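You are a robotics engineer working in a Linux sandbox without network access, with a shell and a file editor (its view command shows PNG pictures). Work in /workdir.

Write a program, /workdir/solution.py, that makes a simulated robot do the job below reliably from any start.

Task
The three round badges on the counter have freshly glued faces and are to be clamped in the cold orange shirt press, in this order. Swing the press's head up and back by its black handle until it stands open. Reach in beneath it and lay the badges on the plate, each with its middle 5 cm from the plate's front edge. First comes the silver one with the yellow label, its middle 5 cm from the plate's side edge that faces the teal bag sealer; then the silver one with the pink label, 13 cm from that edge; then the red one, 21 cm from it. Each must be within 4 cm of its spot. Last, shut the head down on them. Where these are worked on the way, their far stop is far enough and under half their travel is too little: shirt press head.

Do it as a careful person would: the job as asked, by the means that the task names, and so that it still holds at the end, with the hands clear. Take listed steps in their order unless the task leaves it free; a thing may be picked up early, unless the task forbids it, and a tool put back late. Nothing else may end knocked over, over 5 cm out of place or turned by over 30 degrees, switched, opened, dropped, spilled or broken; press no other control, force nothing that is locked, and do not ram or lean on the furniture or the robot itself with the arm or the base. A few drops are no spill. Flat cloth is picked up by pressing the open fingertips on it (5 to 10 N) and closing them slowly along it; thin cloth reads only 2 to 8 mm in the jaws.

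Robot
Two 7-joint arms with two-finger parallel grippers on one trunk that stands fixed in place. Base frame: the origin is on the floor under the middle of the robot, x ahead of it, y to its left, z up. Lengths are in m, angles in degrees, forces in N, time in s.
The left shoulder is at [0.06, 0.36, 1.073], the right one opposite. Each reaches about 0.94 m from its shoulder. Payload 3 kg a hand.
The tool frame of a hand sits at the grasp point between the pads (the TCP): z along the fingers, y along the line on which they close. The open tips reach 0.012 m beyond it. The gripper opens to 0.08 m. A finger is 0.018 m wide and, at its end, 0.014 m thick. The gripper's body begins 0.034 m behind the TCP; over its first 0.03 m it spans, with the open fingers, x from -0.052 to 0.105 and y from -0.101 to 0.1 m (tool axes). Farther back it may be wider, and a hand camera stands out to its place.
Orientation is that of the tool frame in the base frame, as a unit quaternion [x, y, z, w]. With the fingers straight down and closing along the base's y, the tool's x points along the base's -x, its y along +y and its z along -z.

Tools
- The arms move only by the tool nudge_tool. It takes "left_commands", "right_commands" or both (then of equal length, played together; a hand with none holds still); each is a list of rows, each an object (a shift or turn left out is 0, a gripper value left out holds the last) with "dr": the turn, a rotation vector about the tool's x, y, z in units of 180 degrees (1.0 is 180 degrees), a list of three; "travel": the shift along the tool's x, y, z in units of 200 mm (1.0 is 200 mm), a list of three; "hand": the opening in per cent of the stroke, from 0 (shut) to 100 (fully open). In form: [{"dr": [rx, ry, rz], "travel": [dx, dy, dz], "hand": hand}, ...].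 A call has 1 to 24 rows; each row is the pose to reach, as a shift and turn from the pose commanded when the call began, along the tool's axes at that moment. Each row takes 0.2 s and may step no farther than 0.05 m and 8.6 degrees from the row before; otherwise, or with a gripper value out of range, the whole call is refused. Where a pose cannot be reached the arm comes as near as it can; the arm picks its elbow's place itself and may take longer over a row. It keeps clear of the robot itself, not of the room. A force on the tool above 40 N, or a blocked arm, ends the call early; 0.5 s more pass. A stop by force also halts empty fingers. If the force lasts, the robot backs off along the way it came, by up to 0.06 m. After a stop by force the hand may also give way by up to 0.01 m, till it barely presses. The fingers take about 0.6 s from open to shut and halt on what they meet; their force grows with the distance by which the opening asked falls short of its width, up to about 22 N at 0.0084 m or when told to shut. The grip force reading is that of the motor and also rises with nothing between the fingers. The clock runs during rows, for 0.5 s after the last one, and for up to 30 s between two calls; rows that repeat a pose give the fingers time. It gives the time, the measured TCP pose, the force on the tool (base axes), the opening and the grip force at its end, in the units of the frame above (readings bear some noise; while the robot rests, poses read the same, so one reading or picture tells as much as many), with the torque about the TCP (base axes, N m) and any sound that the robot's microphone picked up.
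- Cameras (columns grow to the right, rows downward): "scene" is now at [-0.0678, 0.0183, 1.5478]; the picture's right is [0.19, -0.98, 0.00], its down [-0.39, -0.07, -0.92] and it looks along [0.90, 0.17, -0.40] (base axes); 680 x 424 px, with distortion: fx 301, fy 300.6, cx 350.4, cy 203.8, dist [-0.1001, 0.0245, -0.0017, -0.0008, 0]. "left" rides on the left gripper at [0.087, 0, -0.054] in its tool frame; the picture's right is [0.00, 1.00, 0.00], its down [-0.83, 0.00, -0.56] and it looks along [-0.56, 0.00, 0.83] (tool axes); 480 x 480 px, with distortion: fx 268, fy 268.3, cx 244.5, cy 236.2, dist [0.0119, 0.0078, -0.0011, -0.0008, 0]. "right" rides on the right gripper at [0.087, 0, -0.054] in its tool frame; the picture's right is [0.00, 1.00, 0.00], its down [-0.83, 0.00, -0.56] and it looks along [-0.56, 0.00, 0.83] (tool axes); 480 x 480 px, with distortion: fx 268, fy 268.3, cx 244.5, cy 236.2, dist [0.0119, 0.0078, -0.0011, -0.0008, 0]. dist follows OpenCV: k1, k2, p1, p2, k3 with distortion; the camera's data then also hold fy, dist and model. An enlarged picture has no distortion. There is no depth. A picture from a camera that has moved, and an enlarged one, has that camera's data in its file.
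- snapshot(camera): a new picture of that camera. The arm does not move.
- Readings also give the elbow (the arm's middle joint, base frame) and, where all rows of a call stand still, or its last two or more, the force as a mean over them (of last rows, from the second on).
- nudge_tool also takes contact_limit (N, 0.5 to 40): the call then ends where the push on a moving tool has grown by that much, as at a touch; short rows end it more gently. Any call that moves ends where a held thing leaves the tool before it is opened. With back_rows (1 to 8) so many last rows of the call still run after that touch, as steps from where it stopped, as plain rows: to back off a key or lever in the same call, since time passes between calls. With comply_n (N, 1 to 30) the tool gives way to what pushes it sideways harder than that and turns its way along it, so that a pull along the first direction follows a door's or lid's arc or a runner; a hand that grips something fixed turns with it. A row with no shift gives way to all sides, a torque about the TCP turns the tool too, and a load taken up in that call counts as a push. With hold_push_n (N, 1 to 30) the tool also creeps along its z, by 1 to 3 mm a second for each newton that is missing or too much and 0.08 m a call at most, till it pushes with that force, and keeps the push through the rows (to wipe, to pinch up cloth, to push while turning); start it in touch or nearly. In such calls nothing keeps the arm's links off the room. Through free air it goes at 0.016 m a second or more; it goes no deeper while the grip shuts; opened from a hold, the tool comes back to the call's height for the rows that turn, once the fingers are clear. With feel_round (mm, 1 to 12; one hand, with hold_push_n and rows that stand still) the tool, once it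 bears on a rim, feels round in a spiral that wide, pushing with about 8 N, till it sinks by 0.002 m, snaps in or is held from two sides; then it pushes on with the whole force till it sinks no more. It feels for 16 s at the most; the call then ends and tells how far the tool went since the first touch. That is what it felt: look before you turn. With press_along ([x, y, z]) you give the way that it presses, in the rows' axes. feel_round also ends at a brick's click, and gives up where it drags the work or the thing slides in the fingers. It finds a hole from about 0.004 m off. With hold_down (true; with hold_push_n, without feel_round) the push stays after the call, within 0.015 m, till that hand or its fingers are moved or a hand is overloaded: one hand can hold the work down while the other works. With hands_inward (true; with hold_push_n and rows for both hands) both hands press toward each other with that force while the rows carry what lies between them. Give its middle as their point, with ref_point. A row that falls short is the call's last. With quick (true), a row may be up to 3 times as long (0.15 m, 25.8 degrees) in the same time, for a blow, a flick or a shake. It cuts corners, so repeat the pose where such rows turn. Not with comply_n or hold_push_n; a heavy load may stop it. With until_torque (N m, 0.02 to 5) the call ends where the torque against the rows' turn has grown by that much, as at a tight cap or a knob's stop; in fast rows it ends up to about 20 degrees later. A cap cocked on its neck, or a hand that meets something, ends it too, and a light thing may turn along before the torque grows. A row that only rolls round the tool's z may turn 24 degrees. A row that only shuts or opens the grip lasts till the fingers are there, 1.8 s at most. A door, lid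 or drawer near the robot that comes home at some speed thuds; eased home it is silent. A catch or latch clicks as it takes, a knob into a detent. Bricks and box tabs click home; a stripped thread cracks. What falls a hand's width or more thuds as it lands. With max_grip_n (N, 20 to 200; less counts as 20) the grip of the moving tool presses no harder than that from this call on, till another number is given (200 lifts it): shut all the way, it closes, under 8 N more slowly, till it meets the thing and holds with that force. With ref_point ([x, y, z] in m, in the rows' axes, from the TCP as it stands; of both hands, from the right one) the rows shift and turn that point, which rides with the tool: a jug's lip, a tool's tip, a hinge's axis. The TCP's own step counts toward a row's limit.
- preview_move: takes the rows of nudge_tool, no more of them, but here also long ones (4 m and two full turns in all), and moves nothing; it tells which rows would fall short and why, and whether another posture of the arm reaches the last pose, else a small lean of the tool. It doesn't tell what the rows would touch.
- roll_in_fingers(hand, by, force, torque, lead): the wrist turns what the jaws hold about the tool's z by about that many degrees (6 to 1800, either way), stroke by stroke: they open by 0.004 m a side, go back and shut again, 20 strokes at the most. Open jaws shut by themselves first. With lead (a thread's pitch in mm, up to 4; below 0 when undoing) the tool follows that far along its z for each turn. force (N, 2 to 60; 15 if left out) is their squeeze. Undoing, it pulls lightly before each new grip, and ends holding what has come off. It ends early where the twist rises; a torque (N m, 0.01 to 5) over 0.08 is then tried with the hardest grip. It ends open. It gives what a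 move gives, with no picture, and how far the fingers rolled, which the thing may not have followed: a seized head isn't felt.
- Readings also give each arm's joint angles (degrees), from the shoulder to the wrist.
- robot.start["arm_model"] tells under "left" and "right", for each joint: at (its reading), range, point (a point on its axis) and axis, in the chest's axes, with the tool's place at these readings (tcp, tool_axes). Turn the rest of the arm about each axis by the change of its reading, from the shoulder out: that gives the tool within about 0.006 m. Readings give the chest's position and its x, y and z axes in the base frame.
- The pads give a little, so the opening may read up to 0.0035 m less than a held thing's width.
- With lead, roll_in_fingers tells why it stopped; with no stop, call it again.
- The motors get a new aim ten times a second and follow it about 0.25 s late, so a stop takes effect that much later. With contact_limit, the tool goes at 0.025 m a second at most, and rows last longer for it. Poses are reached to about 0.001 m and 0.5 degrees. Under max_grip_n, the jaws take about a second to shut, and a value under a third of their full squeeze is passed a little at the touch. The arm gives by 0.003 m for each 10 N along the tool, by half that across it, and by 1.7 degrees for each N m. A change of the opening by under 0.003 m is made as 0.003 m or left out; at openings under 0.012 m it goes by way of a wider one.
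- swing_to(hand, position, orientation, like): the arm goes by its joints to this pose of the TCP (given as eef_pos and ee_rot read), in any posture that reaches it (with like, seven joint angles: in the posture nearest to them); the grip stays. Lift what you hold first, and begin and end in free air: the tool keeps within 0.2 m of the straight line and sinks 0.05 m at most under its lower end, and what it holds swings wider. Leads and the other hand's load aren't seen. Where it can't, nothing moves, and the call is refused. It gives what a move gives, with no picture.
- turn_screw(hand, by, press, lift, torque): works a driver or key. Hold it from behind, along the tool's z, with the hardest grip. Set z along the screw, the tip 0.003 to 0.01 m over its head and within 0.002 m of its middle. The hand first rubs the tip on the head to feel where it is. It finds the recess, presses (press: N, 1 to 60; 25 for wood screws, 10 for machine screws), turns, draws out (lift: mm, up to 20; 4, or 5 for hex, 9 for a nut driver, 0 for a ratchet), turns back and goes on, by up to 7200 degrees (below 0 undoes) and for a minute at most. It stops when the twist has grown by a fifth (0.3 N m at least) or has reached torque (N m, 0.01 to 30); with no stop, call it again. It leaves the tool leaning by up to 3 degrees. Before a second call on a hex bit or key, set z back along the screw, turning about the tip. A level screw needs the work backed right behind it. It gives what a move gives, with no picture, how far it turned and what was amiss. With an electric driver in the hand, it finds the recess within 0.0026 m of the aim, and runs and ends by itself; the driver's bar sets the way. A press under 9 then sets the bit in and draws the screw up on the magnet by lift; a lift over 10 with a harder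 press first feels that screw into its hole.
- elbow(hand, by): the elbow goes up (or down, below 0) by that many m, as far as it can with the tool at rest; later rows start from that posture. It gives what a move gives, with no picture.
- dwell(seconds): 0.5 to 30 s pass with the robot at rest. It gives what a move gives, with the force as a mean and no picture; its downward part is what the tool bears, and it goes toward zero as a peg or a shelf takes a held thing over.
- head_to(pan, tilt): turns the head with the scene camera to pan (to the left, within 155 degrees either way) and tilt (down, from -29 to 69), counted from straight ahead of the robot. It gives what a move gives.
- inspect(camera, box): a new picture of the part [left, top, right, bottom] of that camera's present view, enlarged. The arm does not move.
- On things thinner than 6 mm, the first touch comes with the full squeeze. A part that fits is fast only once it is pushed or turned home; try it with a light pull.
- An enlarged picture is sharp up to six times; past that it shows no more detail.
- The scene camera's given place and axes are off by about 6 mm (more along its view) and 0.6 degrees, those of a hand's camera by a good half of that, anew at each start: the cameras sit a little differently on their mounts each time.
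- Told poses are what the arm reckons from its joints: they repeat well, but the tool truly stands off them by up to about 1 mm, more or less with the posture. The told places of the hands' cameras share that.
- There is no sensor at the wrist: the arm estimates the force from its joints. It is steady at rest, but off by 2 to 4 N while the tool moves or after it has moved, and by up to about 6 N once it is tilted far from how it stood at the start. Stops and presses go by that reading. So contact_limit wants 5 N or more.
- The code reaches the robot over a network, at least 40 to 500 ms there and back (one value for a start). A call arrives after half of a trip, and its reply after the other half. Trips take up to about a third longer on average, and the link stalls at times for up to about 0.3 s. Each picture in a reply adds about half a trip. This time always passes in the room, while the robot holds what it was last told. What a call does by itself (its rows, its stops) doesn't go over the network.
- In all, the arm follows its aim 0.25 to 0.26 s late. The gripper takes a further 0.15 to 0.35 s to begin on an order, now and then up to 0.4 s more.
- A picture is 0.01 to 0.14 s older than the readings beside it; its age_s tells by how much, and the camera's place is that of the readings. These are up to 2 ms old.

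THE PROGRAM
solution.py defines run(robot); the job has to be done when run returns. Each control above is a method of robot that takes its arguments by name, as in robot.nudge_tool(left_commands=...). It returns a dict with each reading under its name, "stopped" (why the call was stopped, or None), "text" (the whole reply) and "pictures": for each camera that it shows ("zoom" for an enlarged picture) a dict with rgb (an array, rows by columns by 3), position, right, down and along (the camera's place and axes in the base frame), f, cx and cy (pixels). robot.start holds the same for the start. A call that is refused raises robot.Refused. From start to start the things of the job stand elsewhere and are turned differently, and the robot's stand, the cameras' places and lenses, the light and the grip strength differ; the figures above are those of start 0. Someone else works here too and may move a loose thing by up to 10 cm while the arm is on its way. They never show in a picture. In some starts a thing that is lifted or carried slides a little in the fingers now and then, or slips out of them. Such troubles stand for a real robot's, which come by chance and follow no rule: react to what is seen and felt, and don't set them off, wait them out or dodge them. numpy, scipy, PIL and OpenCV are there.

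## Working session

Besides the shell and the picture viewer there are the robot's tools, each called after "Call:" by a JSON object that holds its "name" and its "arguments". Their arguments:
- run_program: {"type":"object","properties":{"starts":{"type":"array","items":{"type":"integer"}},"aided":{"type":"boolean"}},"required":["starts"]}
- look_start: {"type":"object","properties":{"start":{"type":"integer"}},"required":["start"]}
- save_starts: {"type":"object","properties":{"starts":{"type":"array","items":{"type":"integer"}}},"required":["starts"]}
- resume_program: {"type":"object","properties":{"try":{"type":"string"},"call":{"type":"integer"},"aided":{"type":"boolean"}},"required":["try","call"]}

Start 0 reads:
time: 0.0
left_eef_pos: [0.4336, 0.217, 1.4296]
left_ee_rot: [0.0, 1.0, 0.0, 0.0]
left_wrist_force: [0.0, 0.0, 0.0]
left_wrist_torque: [0.0, 0.0, 0.0]
left_grip_width: 0.08
left_finger_force: 0.0
left_joint angles: [8.1, -15.1, 9.4, 79.8, 2.7, 115.1, 18.4]
left_elbow: [0.0541, 0.3471, 1.3991]
right_eef_pos: [0.3246, -0.0859, 1.4767]
right_ee_rot: [0.0, 1.0, 0.0, 0.0]
right_wrist_force: [0.0, 0.0, 0.0]
right_wrist_torque: [0.0, 0.0, 0.0]
right_grip_width: 0.08
right_finger_force: 0.0
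right_joint angles: [43.3, -10.6, 2.1, 66.2, 0.5, 124.4, 45.6]
right_elbow: [0.0751, -0.3421, 1.399]
chest position: [0.0, -0.0001, 1.073]
chest axes: [[1.0, 0.0, 0.0], [0.0, 1.0, 0.0], [0.0, 0.0, 1.0]]
head pan, tilt: [10.8, 23.4]
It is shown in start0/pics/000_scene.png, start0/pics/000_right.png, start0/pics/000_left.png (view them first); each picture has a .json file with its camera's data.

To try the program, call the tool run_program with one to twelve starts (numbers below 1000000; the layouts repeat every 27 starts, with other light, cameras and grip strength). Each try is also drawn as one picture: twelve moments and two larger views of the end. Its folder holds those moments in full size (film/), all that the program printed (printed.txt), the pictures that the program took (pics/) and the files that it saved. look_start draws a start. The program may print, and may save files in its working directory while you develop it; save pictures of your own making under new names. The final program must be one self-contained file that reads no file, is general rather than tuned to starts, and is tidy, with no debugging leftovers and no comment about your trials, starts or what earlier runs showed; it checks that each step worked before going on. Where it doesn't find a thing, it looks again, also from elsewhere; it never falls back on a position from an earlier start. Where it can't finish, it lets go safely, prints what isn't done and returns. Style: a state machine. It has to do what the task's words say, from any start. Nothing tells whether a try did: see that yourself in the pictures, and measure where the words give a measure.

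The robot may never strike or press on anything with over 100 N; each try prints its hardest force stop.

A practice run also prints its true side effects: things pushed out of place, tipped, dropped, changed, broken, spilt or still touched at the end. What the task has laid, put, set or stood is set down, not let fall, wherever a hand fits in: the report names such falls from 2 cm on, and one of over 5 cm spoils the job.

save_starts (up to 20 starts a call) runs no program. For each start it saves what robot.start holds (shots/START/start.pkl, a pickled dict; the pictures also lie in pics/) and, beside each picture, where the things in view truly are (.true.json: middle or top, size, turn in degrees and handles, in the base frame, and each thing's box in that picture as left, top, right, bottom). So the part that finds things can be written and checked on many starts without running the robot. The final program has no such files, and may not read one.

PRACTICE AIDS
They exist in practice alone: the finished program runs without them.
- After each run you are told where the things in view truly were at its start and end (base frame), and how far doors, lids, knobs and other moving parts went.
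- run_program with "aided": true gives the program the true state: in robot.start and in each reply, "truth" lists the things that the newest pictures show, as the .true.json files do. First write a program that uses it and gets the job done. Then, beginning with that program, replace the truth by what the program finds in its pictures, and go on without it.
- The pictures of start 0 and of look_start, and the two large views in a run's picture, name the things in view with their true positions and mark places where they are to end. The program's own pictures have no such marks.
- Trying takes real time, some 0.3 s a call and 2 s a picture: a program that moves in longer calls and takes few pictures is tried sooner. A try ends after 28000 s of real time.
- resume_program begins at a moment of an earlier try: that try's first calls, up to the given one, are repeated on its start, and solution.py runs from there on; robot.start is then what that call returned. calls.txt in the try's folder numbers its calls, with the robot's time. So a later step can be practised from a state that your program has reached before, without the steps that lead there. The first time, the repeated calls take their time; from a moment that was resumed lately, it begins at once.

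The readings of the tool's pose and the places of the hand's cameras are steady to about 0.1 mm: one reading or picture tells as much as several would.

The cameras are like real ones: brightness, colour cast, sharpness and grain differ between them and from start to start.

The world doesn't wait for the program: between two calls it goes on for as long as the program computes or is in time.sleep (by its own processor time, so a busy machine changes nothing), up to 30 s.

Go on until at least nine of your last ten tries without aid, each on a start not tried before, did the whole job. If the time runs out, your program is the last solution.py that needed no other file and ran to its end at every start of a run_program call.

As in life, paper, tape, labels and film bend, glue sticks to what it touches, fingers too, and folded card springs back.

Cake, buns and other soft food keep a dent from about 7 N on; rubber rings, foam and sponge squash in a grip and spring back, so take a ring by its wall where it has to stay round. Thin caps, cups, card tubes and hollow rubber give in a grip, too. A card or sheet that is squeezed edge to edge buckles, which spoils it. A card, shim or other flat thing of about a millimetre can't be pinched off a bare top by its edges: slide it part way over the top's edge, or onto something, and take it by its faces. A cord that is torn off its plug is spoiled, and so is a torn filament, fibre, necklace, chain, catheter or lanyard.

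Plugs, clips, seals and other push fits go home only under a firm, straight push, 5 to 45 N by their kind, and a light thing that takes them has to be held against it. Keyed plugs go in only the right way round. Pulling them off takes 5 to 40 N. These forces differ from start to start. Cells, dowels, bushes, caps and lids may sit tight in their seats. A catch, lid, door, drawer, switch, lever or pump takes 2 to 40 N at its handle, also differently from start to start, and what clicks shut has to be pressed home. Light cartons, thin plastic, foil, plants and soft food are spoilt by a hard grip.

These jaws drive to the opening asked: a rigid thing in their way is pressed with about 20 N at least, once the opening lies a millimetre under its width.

```bash
cd /workdir; ls -laR . | head -50; cat start0/pics/*.json; nproc; free -g; python3 -V
```

```text
.:
total 16
drwxr-xr-x  4 agent agent 4096 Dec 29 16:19 .
drwxr-xr-x 22 root  root  4096 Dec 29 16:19 ..
drwxr-xr-x  2 agent agent 4096 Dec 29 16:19 pics
drwxr-xr-x  3 agent agent 4096 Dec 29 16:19 start0

./pics:
total 8
drwxr-xr-x 2 agent agent 4096 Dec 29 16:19 .
drwxr-xr-x 4 agent agent 4096 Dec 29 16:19 ..

./start0:
total 12
drwxr-xr-x 3 agent agent 4096 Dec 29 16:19 .
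drwxr-xr-x 4 agent agent 4096 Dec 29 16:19 ..
drwxr-xr-x 2 agent agent 4096 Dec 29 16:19 pics

./start0/pics:
total 1016
drwxr-xr-x 2 agent agent   4096 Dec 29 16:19 .
drwxr-xr-x 3 agent agent   4096 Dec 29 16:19 ..
-rw-r--r-- 1 agent agent    272 Jan  1  1970 000_left.json
-rw-r--r-- 1 agent agent 324585 Jan  1  1970 000_left.png
-rw-r--r-- 1 agent agent    272 Jan  1  1970 000_right.json
-rw-r--r-- 1 agent agent 347652 Jan  1  1970 000_right.png
-rw-r--r-- 1 agent agent    279 Jan  1  1970 000_scene.json
-rw-r--r-- 1 agent agent 342001 Jan  1  1970 000_scene.png
{"position": [0.3472, 0.2172, 1.4838], "right": [0.0002, 1.0, 0.0004], "down": [0.827, -0.0003, 0.5622], "along": [0.5622, 0.0002, -0.827], "f": 268.0, "cx": 244.5, "cy": 236.2, "fy": 268.3, "dist": [0.0119, 0.0078, -0.0011, -0.0008, 0], "model": "radial", "age_s": 0.045}{"position": [0.2379, -0.0869, 1.5309], "right": [-0.0003, 1.0, 0.0006], "down": [0.8272, 0.0, 0.5619], "along": [0.5619, 0.0007, -0.8272], "f": 268.0, "cx": 244.5, "cy": 236.2, "fy": 268.3, "dist": [0.0119, 0.0078, -0.0011, -0.0008, 0], "model": "radial", "age_s": 0.045}{"position": [-0.0678, 0.0183, 1.5478], "right": [0.1868, -0.9824, 0.0], "down": [-0.3909, -0.0743, -0.9174], "along": [0.9013, 0.1714, -0.3979], "f": 301.0, "cx": 350.4, "cy": 203.8, "fy": 300.6, "dist": [-0.1001, 0.0245, -0.0017, -0.0008, 0], "model": "radial", "age_s": 0.027}2
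               total        used        free      shared  buff/cache   available
Mem:               3           0           3           0           0           3
Swap:              0           0           0
Python 3.13.15
```

View /workdir/start0/pics/000_scene.png

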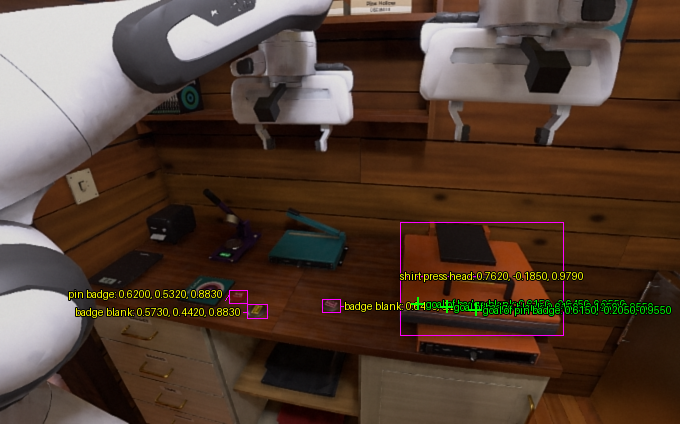

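View /workdir/start0/pics/000_left.png

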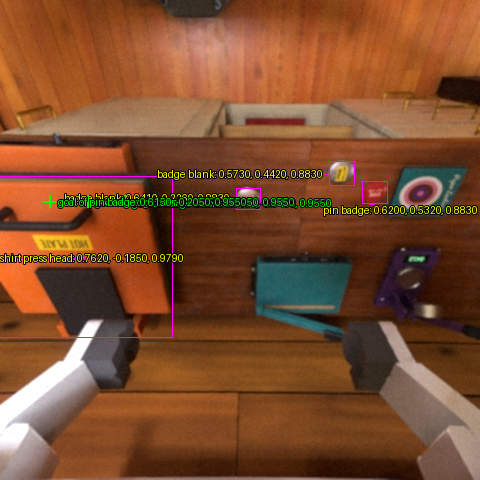

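View /workdir/start0/pics/000_right.png

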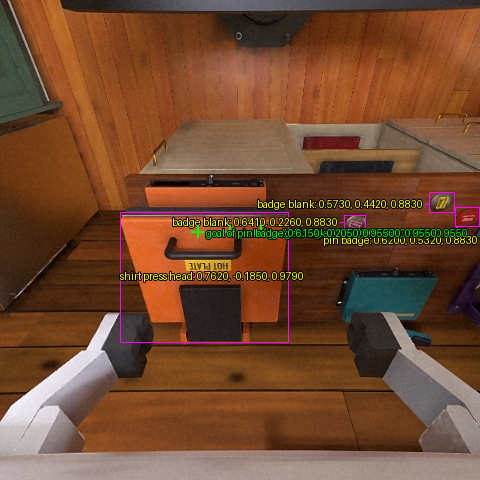

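Call:
{"name": "save_starts", "arguments": {"starts": [0,1,2,3,4,5,6,7,8,9,10,11,12,13,14,15,16,17,18,19]}}

```text
shots/0: start.pkl, pics/000_scene.true.json, pics/000_right.true.json, pics/000_left.true.json
shots/1: start.pkl, pics/000_scene.true.json, pics/000_right.true.json, pics/000_left.true.json
shots/2: start.pkl, pics/000_scene.true.json, pics/000_right.true.json, pics/000_left.true.json
shots/3: start.pkl, pics/000_scene.true.json, pics/000_right.true.json, pics/000_left.true.json
shots/4: start.pkl, pics/000_scene.true.json, pics/000_right.true.json, pics/000_left.true.json
shots/5: start.pkl, pics/000_scene.true.json, pics/000_right.true.json, pics/000_left.true.json
shots/6: start.pkl, pics/000_scene.true.json, pics/000_right.true.json, pics/000_left.true.json
shots/7: start.pkl, pics/000_scene.true.json, pics/000_right.true.json, pics/000_left.true.json
shots/8: start.pkl, pics/000_scene.true.json, pics/000_right.true.json, pics/000_left.true.json
shots/9: start.pkl, pics/000_scene.true.json, pics/000_right.true.json, pics/000_left.true.json
shots/10: start.pkl, pics/000_scene.true.json, pics/000_right.true.json, pics/000_left.true.json
shots/11: start.pkl, pics/000_scene.true.json, pics/000_right.true.json, pics/000_left.true.json
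shots/12: start.pkl, pics/000_scene.true.json, pics/000_right.true.json, pics/000_left.true.json
shots/13: start.pkl, pics/000_scene.true.json, pics/000_right.true.json, pics/000_left.true.json
shots/14: start.pkl, pics/000_scene.true.json, pics/000_right.true.json, pics/000_left.true.json
shots/15: start.pkl, pics/000_scene.true.json, pics/000_right.true.json, pics/000_left.true.json
shots/16: start.pkl, pics/000_scene.true.json, pics/000_right.true.json, pics/000_left.true.json
shots/17: start.pkl, pics/000_scene.true.json, pics/000_right.true.json, pics/000_left.true.json
shots/18: start.pkl, pics/000_scene.true.json, pics/000_right.true.json, pics/000_left.true.json
shots/19: start.pkl, pics/000_scene.true.json, pics/000_right.true.json, pics/000_left.true.json
```

```bash
cd /workdir; ls -R shots/0; cat shots/0/pics/000_scene.true.json; python3 -c "
import pickle
d=pickle.load(open('shots/0/start.pkl','rb'))
for k,v in d.items():
    if k=='pictures':
        for c,p in v.items(): print(c,{a:(b if a!='rgb' else b.shape) for a,b in p.items()})
    else: print(k,repr(v))
"
```

```text
shots/0:
pics
start.pkl

shots/0/pics:
000_left.json
000_left.png
000_left.true.json
000_right.json
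000_right.png
000_right.true.json
000_scene.json
000_scene.png
000_scene.true.json
{"time_s": 0.0, "things": [{"name": "shirt press head", "centre": [0.762, -0.185, 0.979], "handles": [[0.618, -0.185, 1.053]], "moves": "turns", "axis": [0.0, 1.0, 0.0], "pivot": [0.993, -0.185, 1.0], "now": -0.0, "shut_open": [0.0, 55.0], "box": [400, 222, 563, 335]}, {"name": "badge blank", "centre": [0.573, 0.442, 0.883], "size": [0.058, 0.055, 0.006], "yaw": -178.0, "tilt": 0, "foot_top_z": [0.88, 0.886], "box": [247, 304, 267, 318]}, {"name": "shirt press platen", "top": [0.748, -0.185, 0.955], "size": [0.38, 0.36], "yaw": -90.0}, {"name": "badge blank", "centre": [0.641, 0.226, 0.883], "size": [0.058, 0.055, 0.006], "yaw": -105.0, "tilt": 0, "foot_top_z": [0.88, 0.886], "box": [322, 299, 340, 312]}, {"name": "pin badge", "centre": [0.62, 0.532, 0.883], "size": [0.058, 0.055, 0.006], "yaw": -84.0, "tilt": 0, "foot_top_z": [0.88, 0.886], "box": [229, 290, 247, 303]}]}stopped None
text 'time: 0.0\nleft_eef_pos: [0.4336, 0.217, 1.4296]\nleft_ee_rot: [0.0, 1.0, 0.0, 0.0]\nleft_wrist_force: [0.0, 0.0, 0.0]\nleft_wrist_torque: [0.0, 0.0, 0.0]\nleft_grip_width: 0.08\nleft_finger_force: 0.0\nleft_joint angles: [8.1, -15.1, 9.4, 79.8, 2.7, 115.1, 18.4]\nleft_elbow: [0.0541, 0.3471, 1.3991]\nright_eef_pos: [0.3246, -0.0859, 1.4767]\nright_ee_rot: [0.0, 1.0, 0.0, 0.0]\nright_wrist_force: [0.0, 0.0, 0.0]\nright_wrist_torque: [0.0, 0.0, 0.0]\nright_grip_width: 0.08\nright_finger_force: 0.0\nright_joint angles: [43.3, -10.6, 2.1, 66.2, 0.5, 124.4, 45.6]\nright_elbow: [0.0751, -0.3421, 1.399]\nchest position: [0.0, -0.0001, 1.073]\nchest axes: [[1.0, 0.0, 0.0], [0.0, 1.0, 0.0], [0.0, 0.0, 1.0]]\nhead pan, tilt: [10.8, 23.4]'
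time 0.0
left_eef_pos [0.4336, 0.217, 1.4296]
left_ee_rot [0.0, 1.0, 0.0, 0.0]
left_wrist_force [0.0, 0.0, 0.0]
left_wrist_torque [0.0, 0.0, 0.0]
left_grip_width 0.08
left_finger_force 0.0
left_joint angles [8.1, -15.1, 9.4, 79.8, 2.7, 115.1, 18.4]
left_elbow [0.0541, 0.3471, 1.3991]
right_eef_pos [0.3246, -0.0859, 1.4767]
right_ee_rot [0.0, 1.0, 0.0, 0.0]
right_wrist_force [0.0, 0.0, 0.0]
right_wrist_torque [0.0, 0.0, 0.0]
right_grip_width 0.08
right_finger_force 0.0
right_joint angles [43.3, -10.6, 2.1, 66.2, 0.5, 124.4, 45.6]
right_elbow [0.0751, -0.3421, 1.399]
chest position [0.0, -0.0001, 1.073]
chest axes [[1.0, 0.0, 0.0], [0.0, 1.0, 0.0], [0.0, 0.0, 1.0]]
head pan, tilt [10.8, 23.4]
scene {'position': array([-0.0678,  0.0183,  1.5478]), 'right': array([ 0.1868, -0.9824,  0.    ]), 'down': array([-0.3909, -0.0743, -0.9174]), 'along': array([ 0.9013,  0.1714, -0.3979]), 'f': 301.0, 'cx': 350.4, 'cy': 203.8, 'fy': 300.6, 'dist': array([-0.1001,  0.0245, -0.0017, -0.0008,  0.    ]), 'model': 'radial', 'age_s': 0.027, 'rgb': (424, 680, 3)}
right {'position': array([ 0.2379, -0.0869,  1.5309]), 'right': array([-3.e-04,  1.e+00,  6.e-04]), 'down': array([0.8272, 0.    , 0.5619]), 'along': array([ 5.619e-01,  7.000e-04, -8.272e-01]), 'f': 268.0, 'cx': 244.5, 'cy': 236.2, 'fy': 268.3, 'dist': array([ 0.0119,  0.0078, -0.0011, -0.0008,  0.    ]), 'model': 'radial', 'age_s': 0.045, 'rgb': (480, 480, 3)}
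left {'position': array([0.3472, 0.2172, 1.4838]), 'right': array([2.e-04, 1.e+00, 4.e-04]), 'down': array([ 8.270e-01, -3.000e-04,  5.622e-01]), 'along': array([ 5.622e-01,  2.000e-04, -8.270e-01]), 'f': 268.0, 'cx': 244.5, 'cy': 236.2, 'fy': 268.3, 'dist': array([ 0.0119,  0.0078, -0.0011, -0.0008,  0.    ]), 'model': 'radial', 'age_s': 0.045, 'rgb': (480, 480, 3)}
arm_model {'left': {'at': [8.1, -15.1, 9.44, 79.82, 2.7, 115.05, 18.36], 'range': [[-164.0, 164.0], [-99.0, 99.0], [-164.0, 164.0], [6.0, 174.0], [-164.0, 164.0], [-33.0, 179.0], [-209.0, 119.0]], 'point': [[0.06, 0.36, 0.0], [0.06, 0.36, 0.0], [-0.0215, 0.3716, 0.3051], [0.0544, 0.3471, 0.3263], [0.3502, 0.2448, 0.5636], [0.3502, 0.2448, 0.5636], [0.4337, 0.2171, 0.4566]], 'axis': [[0.0, 0.0, -1.0], [0.1409, 0.99, 0.0], [0.2579, -0.0367, -0.9655], [0.2957, 0.9543, 0.0427], [-0.8597, 0.2854, -0.4235], [0.315, 0.9491, 0.0001], [-0.0001, -0.0001, 1.0]], 'slides': [False, False, False, False, False, False, False], 'tcp': [0.4337, 0.2171, 0.3566], 'tool_axes': [[-1.0, 0.0001, -0.0001], [0.0001, 1.0, 0.0001], [0.0001, 0.0001, -1.0]]}, 'right': {'at': [43.3, -10.62, 2.07, 66.19, 0.5, 124.43, 45.6], 'range': [[-164.0, 164.0], [-99.0, 99.0], [-164.0, 164.0], [6.0, 174.0], [-164.0, 164.0], [-33.0, 179.0], [-209.0, 119.0]], 'point': [[0.06, -0.36, 0.0], [0.06, -0.36, 0.0], [0.0176, -0.3999, 0.3106], [0.0746, -0.3422, 0.3258], [0.2631, -0.1488, 0.6109], [0.2631, -0.1488, 0.6109], [0.3246, -0.0859, 0.5039]], 'axis': [[0.0, 0.0, 1.0], [-0.6858, 0.7278, 0.0], [-0.1341, -0.1264, 0.9829], [-0.7111, 0.703, -0.0067], [0.5773, 0.5893, 0.5653], [-0.7146, 0.6995, 0.0005], [-0.0005, 0.0002, -1.0]], 'slides': [False, False, False, False, False, False, False], 'tcp': [0.3246, -0.0858, 0.4039], 'tool_axes': [[-1.0, -0.0002, 0.0005],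 [-0.0002, 1.0, 0.0002], [-0.0005, 0.0002, -1.0]]}}
```

Call:
{"name": "save_starts", "arguments": {"starts": [20,21,22,23,24,25,26,27,28,29,30,31,32,33,34,35,36,37,38,39]}}

```text
shots/20: start.pkl, pics/000_scene.true.json, pics/000_right.true.json, pics/000_left.true.json
shots/21: start.pkl, pics/000_scene.true.json, pics/000_right.true.json, pics/000_left.true.json
shots/22: start.pkl, pics/000_scene.true.json, pics/000_right.true.json, pics/000_left.true.json
shots/23: start.pkl, pics/000_scene.true.json, pics/000_right.true.json, pics/000_left.true.json
shots/24: start.pkl, pics/000_scene.true.json, pics/000_right.true.json, pics/000_left.true.json
shots/25: start.pkl, pics/000_scene.true.json, pics/000_right.true.json, pics/000_left.true.json
shots/26: start.pkl, pics/000_scene.true.json, pics/000_right.true.json, pics/000_left.true.json
shots/27: start.pkl, pics/000_scene.true.json, pics/000_right.true.json, pics/000_left.true.json
shots/28: start.pkl, pics/000_scene.true.json, pics/000_right.true.json, pics/000_left.true.json
shots/29: start.pkl, pics/000_scene.true.json, pics/000_right.true.json, pics/000_left.true.json
shots/30: start.pkl, pics/000_scene.true.json, pics/000_right.true.json, pics/000_left.true.json
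shots/31: start.pkl, pics/000_scene.true.json, pics/000_right.true.json, pics/000_left.true.json
shots/32: start.pkl, pics/000_scene.true.json, pics/000_right.true.json, pics/000_left.true.json
shots/33: start.pkl, pics/000_scene.true.json, pics/000_right.true.json, pics/000_left.true.json
shots/34: start.pkl, pics/000_scene.true.json, pics/000_right.true.json, pics/000_left.true.json
shots/35: start.pkl, pics/000_scene.true.json, pics/000_right.true.json, pics/000_left.true.json
shots/36: start.pkl, pics/000_scene.true.json, pics/000_right.true.json, pics/000_left.true.json
shots/37: start.pkl, pics/000_scene.true.json, pics/000_right.true.json, pics/000_left.true.json
shots/38: start.pkl, pics/000_scene.true.json, pics/000_right.true.json, pics/000_left.true.json
shots/39: start.pkl, pics/000_scene.true.json, pics/000_right.true.json, pics/000_left.true.json
```

```bash
cd /workdir; cat > summ.py <<'E'
import pickle,json,glob,numpy as np
for s in range(40):
    d=pickle.load(open(f'shots/{s}/start.pkl','rb'))
    th={}
    for c in ['scene','left','right']:
        for t in json.load(open(f'shots/{s}/pics/000_{c}.true.json'))['things']:
            th[(t['name'],tuple(t.get('centre',t.get('top',[]))))]=t
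    print('==',s,'L',d['left_eef_pos'],d['left_ee_rot'],'R',d['right_eef_pos'],d['right_ee_rot'],'chest',d['chest position'],d['head pan, tilt'])
    o=''
    for t in th.values():
        if 'head' in t['name']: print('   head',t['centre'],'h',t['handles'],'piv',t['pivot'],'ax',t['axis'],t['shut_open'])
        elif 'platen' in t['name']: print('   plat',t['top'],t['size'],t['yaw'])
        else: o+=f"  {t['name'][:3]} {t.get('centre')} {t.get('size')}"
    print(' ',o)
E
python3 summ.py
```

```text
== 0 L [0.4336, 0.217, 1.4296] [0.0, 1.0, 0.0, 0.0] R [0.3246, -0.0859, 1.4767] [0.0, 1.0, 0.0, 0.0] chest [0.0, -0.0001, 1.073] [10.8, 23.4]
   head [0.762, -0.185, 0.979] h [[0.618, -0.185, 1.053]] piv [0.993, -0.185, 1.0] ax [0.0, 1.0, 0.0] [0.0, 55.0]
   plat [0.748, -0.185, 0.955] [0.38, 0.36] -90.0
    bad [0.573, 0.442, 0.883] [0.058, 0.055, 0.006]  bad [0.641, 0.226, 0.883] [0.058, 0.055, 0.006]  pin [0.62, 0.532, 0.883] [0.058, 0.055, 0.006]
== 1 L [0.4182, 0.246, 1.4297] [0.0, 1.0, 0.0, 0.0] R [0.3232, -0.0905, 1.4299] [0.0, 1.0, 0.0, 0.001] chest [-0.0, 0.0001, 1.073] [2.0, 27.2]
   head [0.762, -0.185, 0.979] h [[0.618, -0.185, 1.053]] piv [0.993, -0.185, 1.0] ax [0.0, 1.0, 0.0] [0.0, 55.0]
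   plat [0.748, -0.185, 0.955] [0.38, 0.36] -90.0
    bad [0.736, 0.493, 0.883] [0.058, 0.055, 0.006]  bad [0.646, 0.263, 0.883] [0.058, 0.055, 0.006]  pin [0.616, 0.558, 0.883] [0.058, 0.055, 0.006]
== 2 L [0.3313, 0.0572, 1.4297] [-0.001, 1.0, -0.001, 0.0] R [0.4184, -0.2444, 1.4292] [0.0, 1.0, -0.002, -0.001] chest [-0.0001, 0.0, 1.0729] [-5.6, 34.5]
   head [0.762, -0.285, 0.979] h [[0.618, -0.285, 1.053]] piv [0.993, -0.285, 1.0] ax [0.0, 1.0, 0.0] [0.0, 55.0]
   plat [0.748, -0.285, 0.955] [0.38, 0.36] -90.0
    bad [0.695, 0.002, 0.883] [0.058, 0.055, 0.006]  bad [0.696, 0.16, 0.883] [0.058, 0.055, 0.006]  pin [0.575, 0.276, 0.883] [0.058, 0.055, 0.006]
== 3 L [0.3791, 0.1562, 1.4303] [0.001, 1.0, 0.0, 0.001] R [0.3157, -0.1126, 1.4571] [0.0, 1.0, 0.0, 0.001] chest [-0.0001, -0.0, 1.073] [-2.1, 34.0]
   head [0.762, -0.185, 0.979] h [[0.618, -0.185, 1.053]] piv [0.993, -0.185, 1.0] ax [0.0, 1.0, 0.0] [0.0, 55.0]
    bad [0.611, 0.296, 0.883] [0.058, 0.055, 0.006]  bad [0.562, 0.44, 0.883] [0.058, 0.055, 0.006]  pin [0.58, 0.55, 0.883] [0.058, 0.055, 0.006]
== 4 L [0.3155, 0.1123, 1.4758] [0.001, 1.0, 0.002, -0.002] R [0.433, -0.2194, 1.4295] [0.001, 1.0, 0.0, 0.0] chest [0.0002, 0.0, 1.0729] [5.9, 28.7]
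   head [0.762, -0.185, 0.979] h [[0.618, -0.185, 1.053]] piv [0.993, -0.185, 1.0] ax [0.0, 1.0, 0.0] [0.0, 55.0]
   plat [0.748, -0.185, 0.955] [0.38, 0.36] -90.0
    bad [0.591, 0.282, 0.883] [0.058, 0.055, 0.006]  bad [0.748, 0.366, 0.883] [0.058, 0.055, 0.006]  pin [0.568, 0.406, 0.883] [0.058, 0.055, 0.006]
== 5 L [0.3794, 0.1564, 1.4295] [0.0, 1.0, 0.0, 0.0] R [0.3855, -0.1409, 1.4294] [0.0, 1.0, 0.0, 0.0] chest [0.0002, -0.0002, 1.073] [0.6, 31.3]
   head [0.762, -0.185, 0.979] h [[0.618, -0.185, 1.053]] piv [0.993, -0.185, 1.0] ax [0.0, 1.0, 0.0] [0.0, 55.0]
    bad [0.544, 0.211, 0.883] [0.058, 0.055, 0.006]  bad [0.751, 0.195, 0.883] [0.058, 0.055, 0.006]  pin [0.583, 0.427, 0.883] [0.058, 0.055, 0.006]
== 6 L [0.4327, 0.2189, 1.4294] [-0.001, 1.0, 0.0, 0.0] R [0.3887, -0.1323, 1.4295] [0.0, 1.0, 0.0, 0.0] chest [0.0001, 0.0, 1.0731] [3.0, 26.7]
   head [0.762, -0.185, 0.979] h [[0.618, -0.185, 1.053]] piv [0.993, -0.185, 1.0] ax [0.0, 1.0, 0.0] [0.0, 55.0]
   plat [0.748, -0.185, 0.955] [0.38, 0.36] -90.0
    bad [0.677, 0.346, 0.883] [0.058, 0.055, 0.006]  bad [0.546, 0.373, 0.883] [0.058, 0.055, 0.006]  pin [0.562, 0.458, 0.883] [0.058, 0.055, 0.006]
== 7 L [0.3126, 0.1231, 1.4528] [0.0, 1.0, 0.0, 0.0] R [0.3703, -0.1766, 1.43] [0.0, 1.0, 0.0, 0.001] chest [-0.0001, 0.0, 1.073] [8.1, 34.6]
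   head [0.762, -0.185, 0.979] h [[0.618, -0.185, 1.053]] piv [0.993, -0.185, 1.0] ax [0.0, 1.0, 0.0] [0.0, 55.0]
    bad [0.693, 0.22, 0.883] [0.058, 0.055, 0.006]  bad [0.784, 0.389, 0.883] [0.058, 0.055, 0.006]  pin [0.601, 0.435, 0.883] [0.058, 0.055, 0.006]
== 8 L [0.3065, 0.1373, 1.4696] [0.001, 1.0, 0.0, 0.0] R [0.4183, -0.2461, 1.4299] [0.0, 1.0, 0.0, 0.001] chest [0.0, 0.0, 1.073] [-4.6, 32.8]
   head [0.762, -0.235, 0.979] h [[0.618, -0.235, 1.053]] piv [0.993, -0.235, 1.0] ax [0.0, 1.0, 0.0] [0.0, 55.0]
   plat [0.748, -0.235, 0.955] [0.38, 0.36] -90.0
    bad [0.673, 0.309, 0.883] [0.058, 0.055, 0.006]  bad [0.764, 0.149, 0.883] [0.058, 0.055, 0.006]  pin [0.582, 0.328, 0.883] [0.058, 0.055, 0.006]
== 9 L [0.3911, 0.1246, 1.4298] [0.0, 1.0, 0.0, 0.0] R [0.3117, -0.125, 1.4823] [0.0, 1.0, 0.0, 0.0] chest [-0.0002, -0.0001, 1.0731] [2.8, 35.4]
   head [0.762, -0.185, 0.979] h [[0.618, -0.185, 1.053]] piv [0.993, -0.185, 1.0] ax [0.0, 1.0, 0.0] [0.0, 55.0]
   plat [0.748, -0.185, 0.955] [0.38, 0.36] -90.0
    bad [0.604, 0.239, 0.883] [0.058, 0.055, 0.006]  bad [0.71, 0.255, 0.883] [0.058, 0.055, 0.006]  pin [0.567, 0.454, 0.883] [0.058, 0.055, 0.006]
== 10 L [0.3595, 0.1977, 1.4635] [0.0, 1.0, 0.0, 0.0] R [0.3721, -0.1733, 1.453] [0.0, 1.0, 0.0, 0.0] chest [0.0, 0.0, 1.0729] [10.2, 23.1]
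   head [0.762, -0.185, 0.979] h [[0.618, -0.185, 1.053]] piv [0.993, -0.185, 1.0] ax [0.0, 1.0, 0.0] [0.0, 55.0]
    bad [0.675, 0.21, 0.883] [0.058, 0.055, 0.006]  bad [0.554, 0.343, 0.883] [0.058, 0.055, 0.006]  pin [0.583, 0.459, 0.883] [0.058, 0.055, 0.006]
== 11 L [0.3582, 0.2014, 1.4565] [0.0, 1.0, 0.0, 0.0] R [0.3743, -0.1683, 1.4298] [0.0, 1.0, 0.0, 0.0] chest [0.0, 0.0, 1.0728] [-7.0, 33.7]
   head [0.762, -0.185, 0.979] h [[0.618, -0.185, 1.053]] piv [0.993, -0.185, 1.0] ax [0.0, 1.0, 0.0] [0.0, 55.0]
    bad [0.744, 0.429, 0.883] [0.058, 0.055, 0.006]  bad [0.733, 0.258, 0.883] [0.058, 0.055, 0.006]  pin [0.624, 0.436, 0.883] [0.058, 0.055, 0.006]
== 12 L [0.3353, -0.0161, 1.4292] [0.0, 1.0, 0.001, 0.0] R [0.2824, -0.2976, 1.5077] [-0.001, 1.0, 0.0, 0.0] chest [-0.0, -0.0002, 1.073] [-36.9, 40.4]
   head [0.373, -0.705, 0.979] h [[0.271, -0.603, 1.053]] piv [0.536, -0.868, 1.0] ax [0.71, 0.71, 0.0] [0.0, 55.0]
   plat [0.363, -0.695, 0.955] [0.38, 0.36] -135.0
    bad [0.676, -0.075, 0.883] [0.058, 0.055, 0.006]  bad [0.697, -0.174, 0.883] [0.058, 0.055, 0.006]  pin [0.807, -0.085, 0.883] [0.058, 0.055, 0.006]
== 13 L [0.3156, 0.114, 1.4566] [0.002, 1.0, -0.001, 0.0] R [0.3584, -0.1992, 1.4626] [-0.001, 1.0, 0.001, 0.0] chest [-0.0001, 0.0001, 1.0732] [6.2, 29.0]
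   head [0.762, -0.235, 0.979] h [[0.618, -0.235, 1.053]] piv [0.993, -0.235, 1.0] ax [0.0, 1.0, 0.0] [0.0, 55.0]
    bad [0.57, 0.187, 0.883] [0.058, 0.055, 0.006]  bad [0.671, 0.107, 0.883] [0.058, 0.055, 0.006]  pin [0.58, 0.26, 0.883] [0.058, 0.055, 0.006]
== 14 L [0.3745, 0.1688, 1.4294] [0.0, 1.0, 0.0, 0.0] R [0.3901, -0.128, 1.4291] [0.001, 1.0, 0.0, 0.0] chest [-0.0001, 0.0001, 1.0729] [8.0, 22.2]
   head [0.762, -0.185, 0.979] h [[0.618, -0.185, 1.053]] piv [0.993, -0.185, 1.0] ax [0.0, 1.0, 0.0] [0.0, 55.0]
   plat [0.748, -0.185, 0.955] [0.38, 0.36] -90.0
    bad [0.735, 0.233, 0.883] [0.058, 0.055, 0.006]  bad [0.587, 0.309, 0.883] [0.058, 0.055, 0.006]  pin [0.563, 0.41, 0.883] [0.058, 0.055, 0.006]
== 15 L [0.2835, 0.1802, 1.483] [0.0, 1.0, 0.0, 0.0] R [0.3821, -0.1502, 1.4294] [0.0, 1.0, 0.0, 0.0] chest [0.0, 0.0001, 1.073] [2.5, 23.3]
   head [0.762, -0.135, 0.979] h [[0.618, -0.135, 1.053]] piv [0.993, -0.135, 1.0] ax [0.0, 1.0, 0.0] [0.0, 55.0]
   plat [0.748, -0.135, 0.955] [0.38, 0.36] -90.0
    bad [0.725, 0.296, 0.883] [0.058, 0.055, 0.006]  bad [0.736, 0.417, 0.883] [0.058, 0.055, 0.006]  pin [0.591, 0.58, 0.883] [0.058, 0.055, 0.006]
== 16 L [0.2918, 0.1665, 1.4944] [-0.001, 1.0, 0.0, 0.0] R [0.3261, -0.0824, 1.4298] [0.001, 1.0, 0.0, 0.0] chest [0.0001, 0.0001, 1.073] [6.3, 26.5]
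   head [0.762, -0.135, 0.979] h [[0.618, -0.135, 1.053]] piv [0.993, -0.135, 1.0] ax [0.0, 1.0, 0.0] [0.0, 55.0]
    bad [0.787, 0.258, 0.883] [0.058, 0.055, 0.006]  bad [0.529, 0.454, 0.883] [0.058, 0.055, 0.006]  pin [0.605, 0.514, 0.883] [0.058, 0.055, 0.006]
== 17 L [0.2981, 0.1534, 1.467] [0.001, 1.0, 0.0, 0.001] R [0.3112, -0.1257, 1.4863] [0.001, 1.0, 0.0, 0.0] chest [0.0, -0.0001, 1.0731] [3.6, 31.5]
   head [0.762, -0.185, 0.979] h [[0.618, -0.185, 1.053]] piv [0.993, -0.185, 1.0] ax [0.0, 1.0, 0.0] [0.0, 55.0]
    bad [0.635, 0.447, 0.883] [0.058, 0.055, 0.006]  bad [0.602, 0.147, 0.883] [0.058, 0.055, 0.006]  pin [0.576, 0.549, 0.883] [0.058, 0.055, 0.006]
== 18 L [0.3656, 0.1867, 1.4579] [0.0, 1.0, 0.0, 0.0] R [0.4325, -0.2194, 1.4299] [0.001, 1.0, 0.001, 0.001] chest [-0.0, -0.0001, 1.0729] [2.7, 23.6]
   head [0.762, -0.185, 0.979] h [[0.618, -0.185, 1.053]] piv [0.993, -0.185, 1.0] ax [0.0, 1.0, 0.0] [0.0, 55.0]
   plat [0.748, -0.185, 0.955] [0.38, 0.36] -90.0
    bad [0.709, 0.082, 0.883] [0.058, 0.055, 0.006]  bad [0.742, 0.524, 0.883] [0.058, 0.055, 0.006]  pin [0.63, 0.502, 0.883] [0.058, 0.055, 0.006]
== 19 L [0.3843, 0.1452, 1.4297] [-0.001, 1.0, 0.0, 0.0] R [0.3874, -0.1357, 1.4297] [-0.001, 1.0, 0.0, 0.0] chest [0.0, -0.0001, 1.073] [6.2, 33.3]
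   head [0.762, -0.185, 0.979] h [[0.618, -0.185, 1.053]] piv [0.993, -0.185, 1.0] ax [0.0, 1.0, 0.0] [0.0, 55.0]
   plat [0.748, -0.185, 0.955] [0.38, 0.36] -90.0
    bad [0.547, 0.133, 0.883] [0.058, 0.055, 0.006]  bad [0.636, 0.224, 0.883] [0.058, 0.055, 0.006]  pin [0.571, 0.379, 0.883] [0.058, 0.055, 0.006]
== 20 L [0.3317, 0.0537, 1.4294] [-0.001, 1.0, 0.001, 0.002] R [0.3627, -0.3222, 1.4295] [0.0, 1.0, 0.0, 0.0] chest [0.0002, 0.0, 1.0731] [-1.6, 24.0]
   head [0.762, -0.185, 0.979] h [[0.618, -0.185, 1.053]] piv [0.993, -0.185, 1.0] ax [0.0, 1.0, 0.0] [0.0, 55.0]
    bad [0.71, 0.287, 0.883] [0.058, 0.055, 0.006]  bad [0.583, 0.202, 0.883] [0.058, 0.055, 0.006]  pin [0.58, 0.365, 0.883] [0.058, 0.055, 0.006]
== 21 L [0.4326, 0.2203, 1.4291] [0.0, 1.0, 0.0, -0.001] R [0.3277, -0.072, 1.4293] [-0.001, 1.0, 0.0, -0.002] chest [0.0, -0.0001, 1.0731] [8.7, 31.0]
   head [0.762, -0.185, 0.979] h [[0.618, -0.185, 1.053]] piv [0.993, -0.185, 1.0] ax [0.0, 1.0, 0.0] [0.0, 55.0]
   plat [0.748, -0.185, 0.955] [0.38, 0.36] -90.0
    bad [0.764, 0.45, 0.883] [0.058, 0.055, 0.006]  bad [0.722, 0.584, 0.883] [0.058, 0.055, 0.006]  pin [0.593, 0.408, 0.883] [0.058, 0.055, 0.006]
== 22 L [0.3166, 0.1127, 1.4797] [0.0, 1.0, 0.0, 0.0] R [0.3854, -0.1428, 1.4296] [0.0, 1.0, 0.0, 0.0] chest [0.0001, -0.0001, 1.0729] [4.1, 31.0]
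   head [0.762, -0.185, 0.979] h [[0.618, -0.185, 1.053]] piv [0.993, -0.185, 1.0] ax [0.0, 1.0, 0.0] [0.0, 55.0]
    bad [0.607, 0.1, 0.883] [0.058, 0.055, 0.006]  bad [0.725, 0.381, 0.883] [0.058, 0.055, 0.006]  pin [0.58, 0.37, 0.883] [0.058, 0.055, 0.006]
== 23 L [0.4265, 0.2309, 1.4296] [0.0, 1.0, 0.0, 0.0] R [0.3826, -0.1482, 1.4302] [0.0, 1.0, 0.001, 0.001] chest [0.0, -0.0, 1.0732] [4.7, 30.2]
   head [0.762, -0.185, 0.979] h [[0.618, -0.185, 1.053]] piv [0.993, -0.185, 1.0] ax [0.0, 1.0, 0.0] [0.0, 55.0]
   plat [0.748, -0.185, 0.955] [0.38, 0.36] -90.0
    bad [0.691, 0.26, 0.883] [0.058, 0.055, 0.006]  bad [0.568, 0.247, 0.883] [0.058, 0.055, 0.006]  pin [0.565, 0.521, 0.883] [0.058, 0.055, 0.006]
== 24 L [0.3819, 0.1504, 1.4293] [0.0, 1.0, 0.0, 0.0] R [0.4204, -0.2417, 1.4299] [0.0, 1.0, 0.0, 0.0] chest [0.0001, 0.0002, 1.073] [-4.1, 28.4]
   head [0.762, -0.235, 0.979] h [[0.618, -0.235, 1.053]] piv [0.993, -0.235, 1.0] ax [0.0, 1.0, 0.0] [0.0, 55.0]
   plat [0.748, -0.235, 0.955] [0.38, 0.36] -90.0
    bad [0.666, 0.155, 0.883] [0.058, 0.055, 0.006]  bad [0.582, 0.079, 0.883] [0.058, 0.055, 0.006]  pin [0.58, 0.287, 0.883] [0.058, 0.055, 0.006]
== 25 L [0.4217, 0.2398, 1.4297] [0.0, 1.0, 0.0, 0.0] R [0.3196, -0.1032, 1.4779] [0.0, 1.0, 0.0, 0.0] chest [-0.0001, 0.0002, 1.073] [2.2, 23.6]
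   head [0.762, -0.135, 0.979] h [[0.618, -0.135, 1.053]] piv [0.993, -0.135, 1.0] ax [0.0, 1.0, 0.0] [0.0, 55.0]
   plat [0.748, -0.135, 0.955] [0.38, 0.36] -90.0
    bad [0.765, 0.367, 0.883] [0.058, 0.055, 0.006]  bad [0.75, 0.463, 0.883] [0.058, 0.055, 0.006]  pin [0.569, 0.555, 0.883] [0.058, 0.055, 0.006]
== 26 L [0.3336, -0.0376, 1.4292] [-0.001, 1.0, 0.0, 0.0] R [0.2938, -0.3858, 1.4879] [-0.001, 1.0, 0.0, 0.0] chest [0.0002, 0.0001, 1.073] [-25.8, 28.8]
   head [0.444, -0.634, 0.979] h [[0.342, -0.532, 1.053]] piv [0.607, -0.797, 1.0] ax [0.71, 0.71, 0.0] [0.0, 55.0]
   plat [0.434, -0.624, 0.955] [0.38, 0.36] -135.0
    bad [0.708, -0.336, 0.883] [0.058, 0.055, 0.006]  bad [0.823, -0.227, 0.883] [0.058, 0.055, 0.006]  pin [0.773, -0.082, 0.883] [0.058, 0.055, 0.006]
== 27 L [0.3811, 0.1526, 1.4295] [0.0, 1.0, 0.0, 0.0] R [0.3749, -0.1671, 1.4297] [0.0, 1.0, 0.0, 0.0] chest [0.0001, -0.0, 1.0732] [-0.2, 28.6]
   head [0.762, -0.185, 0.979] h [[0.618, -0.185, 1.053]] piv [0.993, -0.185, 1.0] ax [0.0, 1.0, 0.0] [0.0, 55.0]
   plat [0.748, -0.185, 0.955] [0.38, 0.36] -90.0
    bad [0.573, 0.442, 0.883] [0.058, 0.055, 0.006]  bad [0.641, 0.226, 0.883] [0.058, 0.055, 0.006]  pin [0.62, 0.532, 0.883] [0.058, 0.055, 0.006]
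== 28 L [0.4146, 0.2524, 1.4298] [0.0, 1.0, 0.0, 0.0] R [0.3823, -0.1511, 1.4289] [0.0, 1.0, 0.0, -0.001] chest [-0.0001, -0.0002, 1.073] [5.0, 33.2]
   head [0.762, -0.185, 0.979] h [[0.618, -0.185, 1.053]] piv [0.993, -0.185, 1.0] ax [0.0, 1.0, 0.0] [0.0, 55.0]
   plat [0.748, -0.185, 0.955] [0.38, 0.36] -90.0
    bad [0.736, 0.493, 0.883] [0.058, 0.055, 0.006]  bad [0.646, 0.263, 0.883] [0.058, 0.055, 0.006]  pin [0.616, 0.558, 0.883] [0.058, 0.055, 0.006]
== 29 L [0.3249, 0.0858, 1.4296] [0.0, 1.0, 0.0, 0.0] R [0.4212, -0.2407, 1.4295] [0.0, 1.0, 0.0, 0.0] chest [0.0001, 0.0, 1.0731] [-6.9, 31.9]
   head [0.762, -0.285, 0.979] h [[0.618, -0.285, 1.053]] piv [0.993, -0.285, 1.0] ax [0.0, 1.0, 0.0] [0.0, 55.0]
   plat [0.748, -0.285, 0.955] [0.38, 0.36] -90.0
    bad [0.695, 0.002, 0.883] [0.058, 0.055, 0.006]  bad [0.696, 0.16, 0.883] [0.058, 0.055, 0.006]  pin [0.575, 0.276, 0.883] [0.058, 0.055, 0.006]
== 30 L [0.3079, 0.1322, 1.4787] [0.001, 1.0, 0.0, 0.0] R [0.3886, -0.1313, 1.4286] [-0.001, 1.0, 0.0, 0.0] chest [-0.0, 0.0, 1.073] [2.5, 32.5]
   head [0.762, -0.185, 0.979] h [[0.618, -0.185, 1.053]] piv [0.993, -0.185, 1.0] ax [0.0, 1.0, 0.0] [0.0, 55.0]
   plat [0.748, -0.185, 0.955] [0.38, 0.36] -90.0
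    bad [0.611, 0.296, 0.883] [0.058, 0.055, 0.006]  bad [0.562, 0.44, 0.883] [0.058, 0.055, 0.006]  pin [0.58, 0.55, 0.883] [0.058, 0.055, 0.006]
== 31 L [0.4346, 0.2165, 1.4293] [-0.001, 1.0, 0.0, 0.0] R [0.3153, -0.1153, 1.484] [0.0, 1.0, 0.0, 0.0] chest [-0.0, -0.0, 1.073] [2.3, 34.8]
   head [0.762, -0.185, 0.979] h [[0.618, -0.185, 1.053]] piv [0.993, -0.185, 1.0] ax [0.0, 1.0, 0.0] [0.0, 55.0]
   plat [0.748, -0.185, 0.955] [0.38, 0.36] -90.0
    bad [0.591, 0.282, 0.883] [0.058, 0.055, 0.006]  bad [0.748, 0.366, 0.883] [0.058, 0.055, 0.006]  pin [0.568, 0.406, 0.883] [0.058, 0.055, 0.006]
== 32 L [0.3877, 0.132, 1.4297] [0.002, 1.0, 0.0, 0.0] R [0.3833, -0.1467, 1.4295] [0.0, 1.0, 0.0, 0.0] chest [0.0, 0.0001, 1.0731] [0.5, 30.3]
   head [0.762, -0.185, 0.979] h [[0.618, -0.185, 1.053]] piv [0.993, -0.185, 1.0] ax [0.0, 1.0, 0.0] [0.0, 55.0]
   plat [0.748, -0.185, 0.955] [0.38, 0.36] -90.0
    bad [0.544, 0.211, 0.883] [0.058, 0.055, 0.006]  bad [0.751, 0.195, 0.883] [0.058, 0.055, 0.006]  pin [0.583, 0.427, 0.883] [0.058, 0.055, 0.006]
== 33 L [0.315, 0.1172, 1.4648] [0.0, 1.0, 0.0, 0.0] R [0.392, -0.121, 1.4295] [0.0, 1.0, 0.0, 0.0] chest [-0.0, -0.0001, 1.0729] [-0.5, 35.1]
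   head [0.762, -0.185, 0.979] h [[0.618, -0.185, 1.053]] piv [0.993, -0.185, 1.0] ax [0.0, 1.0, 0.0] [0.0, 55.0]
   plat [0.748, -0.185, 0.955] [0.38, 0.36] -90.0
    bad [0.677, 0.346, 0.883] [0.058, 0.055, 0.006]  bad [0.546, 0.373, 0.883] [0.058, 0.055, 0.006]  pin [0.562, 0.458, 0.883] [0.058, 0.055, 0.006]
== 34 L [0.3132, 0.1231, 1.458] [0.0, 1.0, 0.0, -0.001] R [0.3927, -0.1192, 1.4292] [0.0, 1.0, 0.0, 0.0] chest [0.0001, -0.0001, 1.0731] [3.3, 27.1]
   head [0.762, -0.185, 0.979] h [[0.618, -0.185, 1.053]] piv [0.993, -0.185, 1.0] ax [0.0, 1.0, 0.0] [0.0, 55.0]
   plat [0.748, -0.185, 0.955] [0.38, 0.36] -90.0
    bad [0.693, 0.22, 0.883] [0.058, 0.055, 0.006]  bad [0.784, 0.389, 0.883] [0.058, 0.055, 0.006]  pin [0.601, 0.435, 0.883] [0.058, 0.055, 0.006]
== 35 L [0.3205, 0.1003, 1.4556] [-0.001, 1.0, 0.0, 0.0] R [0.2838, -0.1798, 1.4993] [0.001, 1.0, 0.0, 0.001] chest [-0.0001, -0.0001, 1.073] [-3.2, 29.1]
   head [0.762, -0.235, 0.979] h [[0.618, -0.235, 1.053]] piv [0.993, -0.235, 1.0] ax [0.0, 1.0, 0.0] [0.0, 55.0]
    bad [0.673, 0.309, 0.883] [0.058, 0.055, 0.006]  bad [0.764, 0.149, 0.883] [0.058, 0.055, 0.006]  pin [0.582, 0.328, 0.883] [0.058, 0.055, 0.006]
== 36 L [0.3729, 0.1723, 1.4298] [0.0, 1.0, 0.0, 0.0] R [0.3845, -0.1442, 1.4294] [0.0, 1.0, 0.0, 0.0] chest [0.0001, 0.0001, 1.0731] [8.6, 27.3]
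   head [0.762, -0.185, 0.979] h [[0.618, -0.185, 1.053]] piv [0.993, -0.185, 1.0] ax [0.0, 1.0, 0.0] [0.0, 55.0]
    bad [0.604, 0.239, 0.883] [0.058, 0.055, 0.006]  bad [0.71, 0.255, 0.883] [0.058, 0.055, 0.006]  pin [0.567, 0.454, 0.883] [0.058, 0.055, 0.006]
== 37 L [0.3808, 0.1529, 1.4294] [0.0, 1.0, 0.0, 0.0] R [0.3017, -0.1486, 1.4866] [0.0, 1.0, 0.001, -0.001] chest [-0.0, -0.0, 1.0731] [7.8, 33.1]
   head [0.762, -0.185, 0.979] h [[0.618, -0.185, 1.053]] piv [0.993, -0.185, 1.0] ax [0.0, 1.0, 0.0] [0.0, 55.0]
   plat [0.748, -0.185, 0.955] [0.38, 0.36] -90.0
    bad [0.675, 0.21, 0.883] [0.058, 0.055, 0.006]  bad [0.554, 0.343, 0.883] [0.058, 0.055, 0.006]  pin [0.583, 0.459, 0.883] [0.058, 0.055, 0.006]
== 38 L [0.3734, 0.1701, 1.4297] [0.0, 1.0, 0.0, 0.0] R [0.3763, -0.1632, 1.4302] [0.0, 1.0, 0.001, 0.001] chest [0.0, 0.0001, 1.0729] [-4.9, 20.8]
   head [0.762, -0.185, 0.979] h [[0.618, -0.185, 1.053]] piv [0.993, -0.185, 1.0] ax [0.0, 1.0, 0.0] [0.0, 55.0]
    bad [0.744, 0.429, 0.883] [0.058, 0.055, 0.006]  bad [0.733, 0.258, 0.883] [0.058, 0.055, 0.006]  pin [0.624, 0.436, 0.883] [0.058, 0.055, 0.006]
== 39 L [0.3323, -0.0493, 1.4298] [-0.001, 1.0, 0.0, 0.001] R [0.2756, -0.3039, 1.4982] [-0.001, 1.0, 0.0, 0.0] chest [0.0001, -0.0, 1.073] [-39.2, 38.6]
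   head [0.373, -0.705, 0.979] h [[0.271, -0.603, 1.053]] piv [0.536, -0.868, 1.0] ax [0.71, 0.71, 0.0] [0.0, 55.0]
   plat [0.363, -0.695, 0.955] [0.38, 0.36] -135.0
    bad [0.676, -0.075, 0.883] [0.058, 0.055, 0.006]  bad [0.697, -0.174, 0.883] [0.058, 0.055, 0.006]  pin [0.807, -0.085, 0.883] [0.058, 0.055, 0.006]
```

```bash
cd /workdir; mkdir -p v; cat > mont.py <<'E'
import pickle,sys,cv2,numpy as np
def mont(ims,cols,out,scale=1.0):
    h=max(i.shape[0] for i in ims);w=max(i.shape[1] for i in ims)
    rows=(len(ims)+cols-1)//cols
    M=np.zeros((rows*h,cols*w,3),np.uint8)
    for k,i in enumerate(ims):
        M[k//cols*h:k//cols*h+i.shape[0],k%cols*w:k%cols*w+i.shape[1]]=i
    if scale!=1: M=cv2.resize(M,None,fx=scale,fy=scale,interpolation=cv2.INTER_AREA if scale<1 else cv2.INTER_CUBIC)
    cv2.imwrite(out,M[:,:,::-1])
if __name__=='__main__':
  for n,rg in enumerate([range(0,9),range(9,18),range(18,27)]):
    ims=[]
    for s in rg:
        d=pickle.load(open(f'shots/{s}/start.pkl','rb'))
        i=d['pictures']['scene']['rgb'].copy()
        cv2.putText(i,str(s),(5,25),0,0.9,(0,255,0),2)
        ims.append(i)
    mont(ims,3,f'v/sc{n}.png')
E
python3 mont.py
```

```text
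(no output)
```

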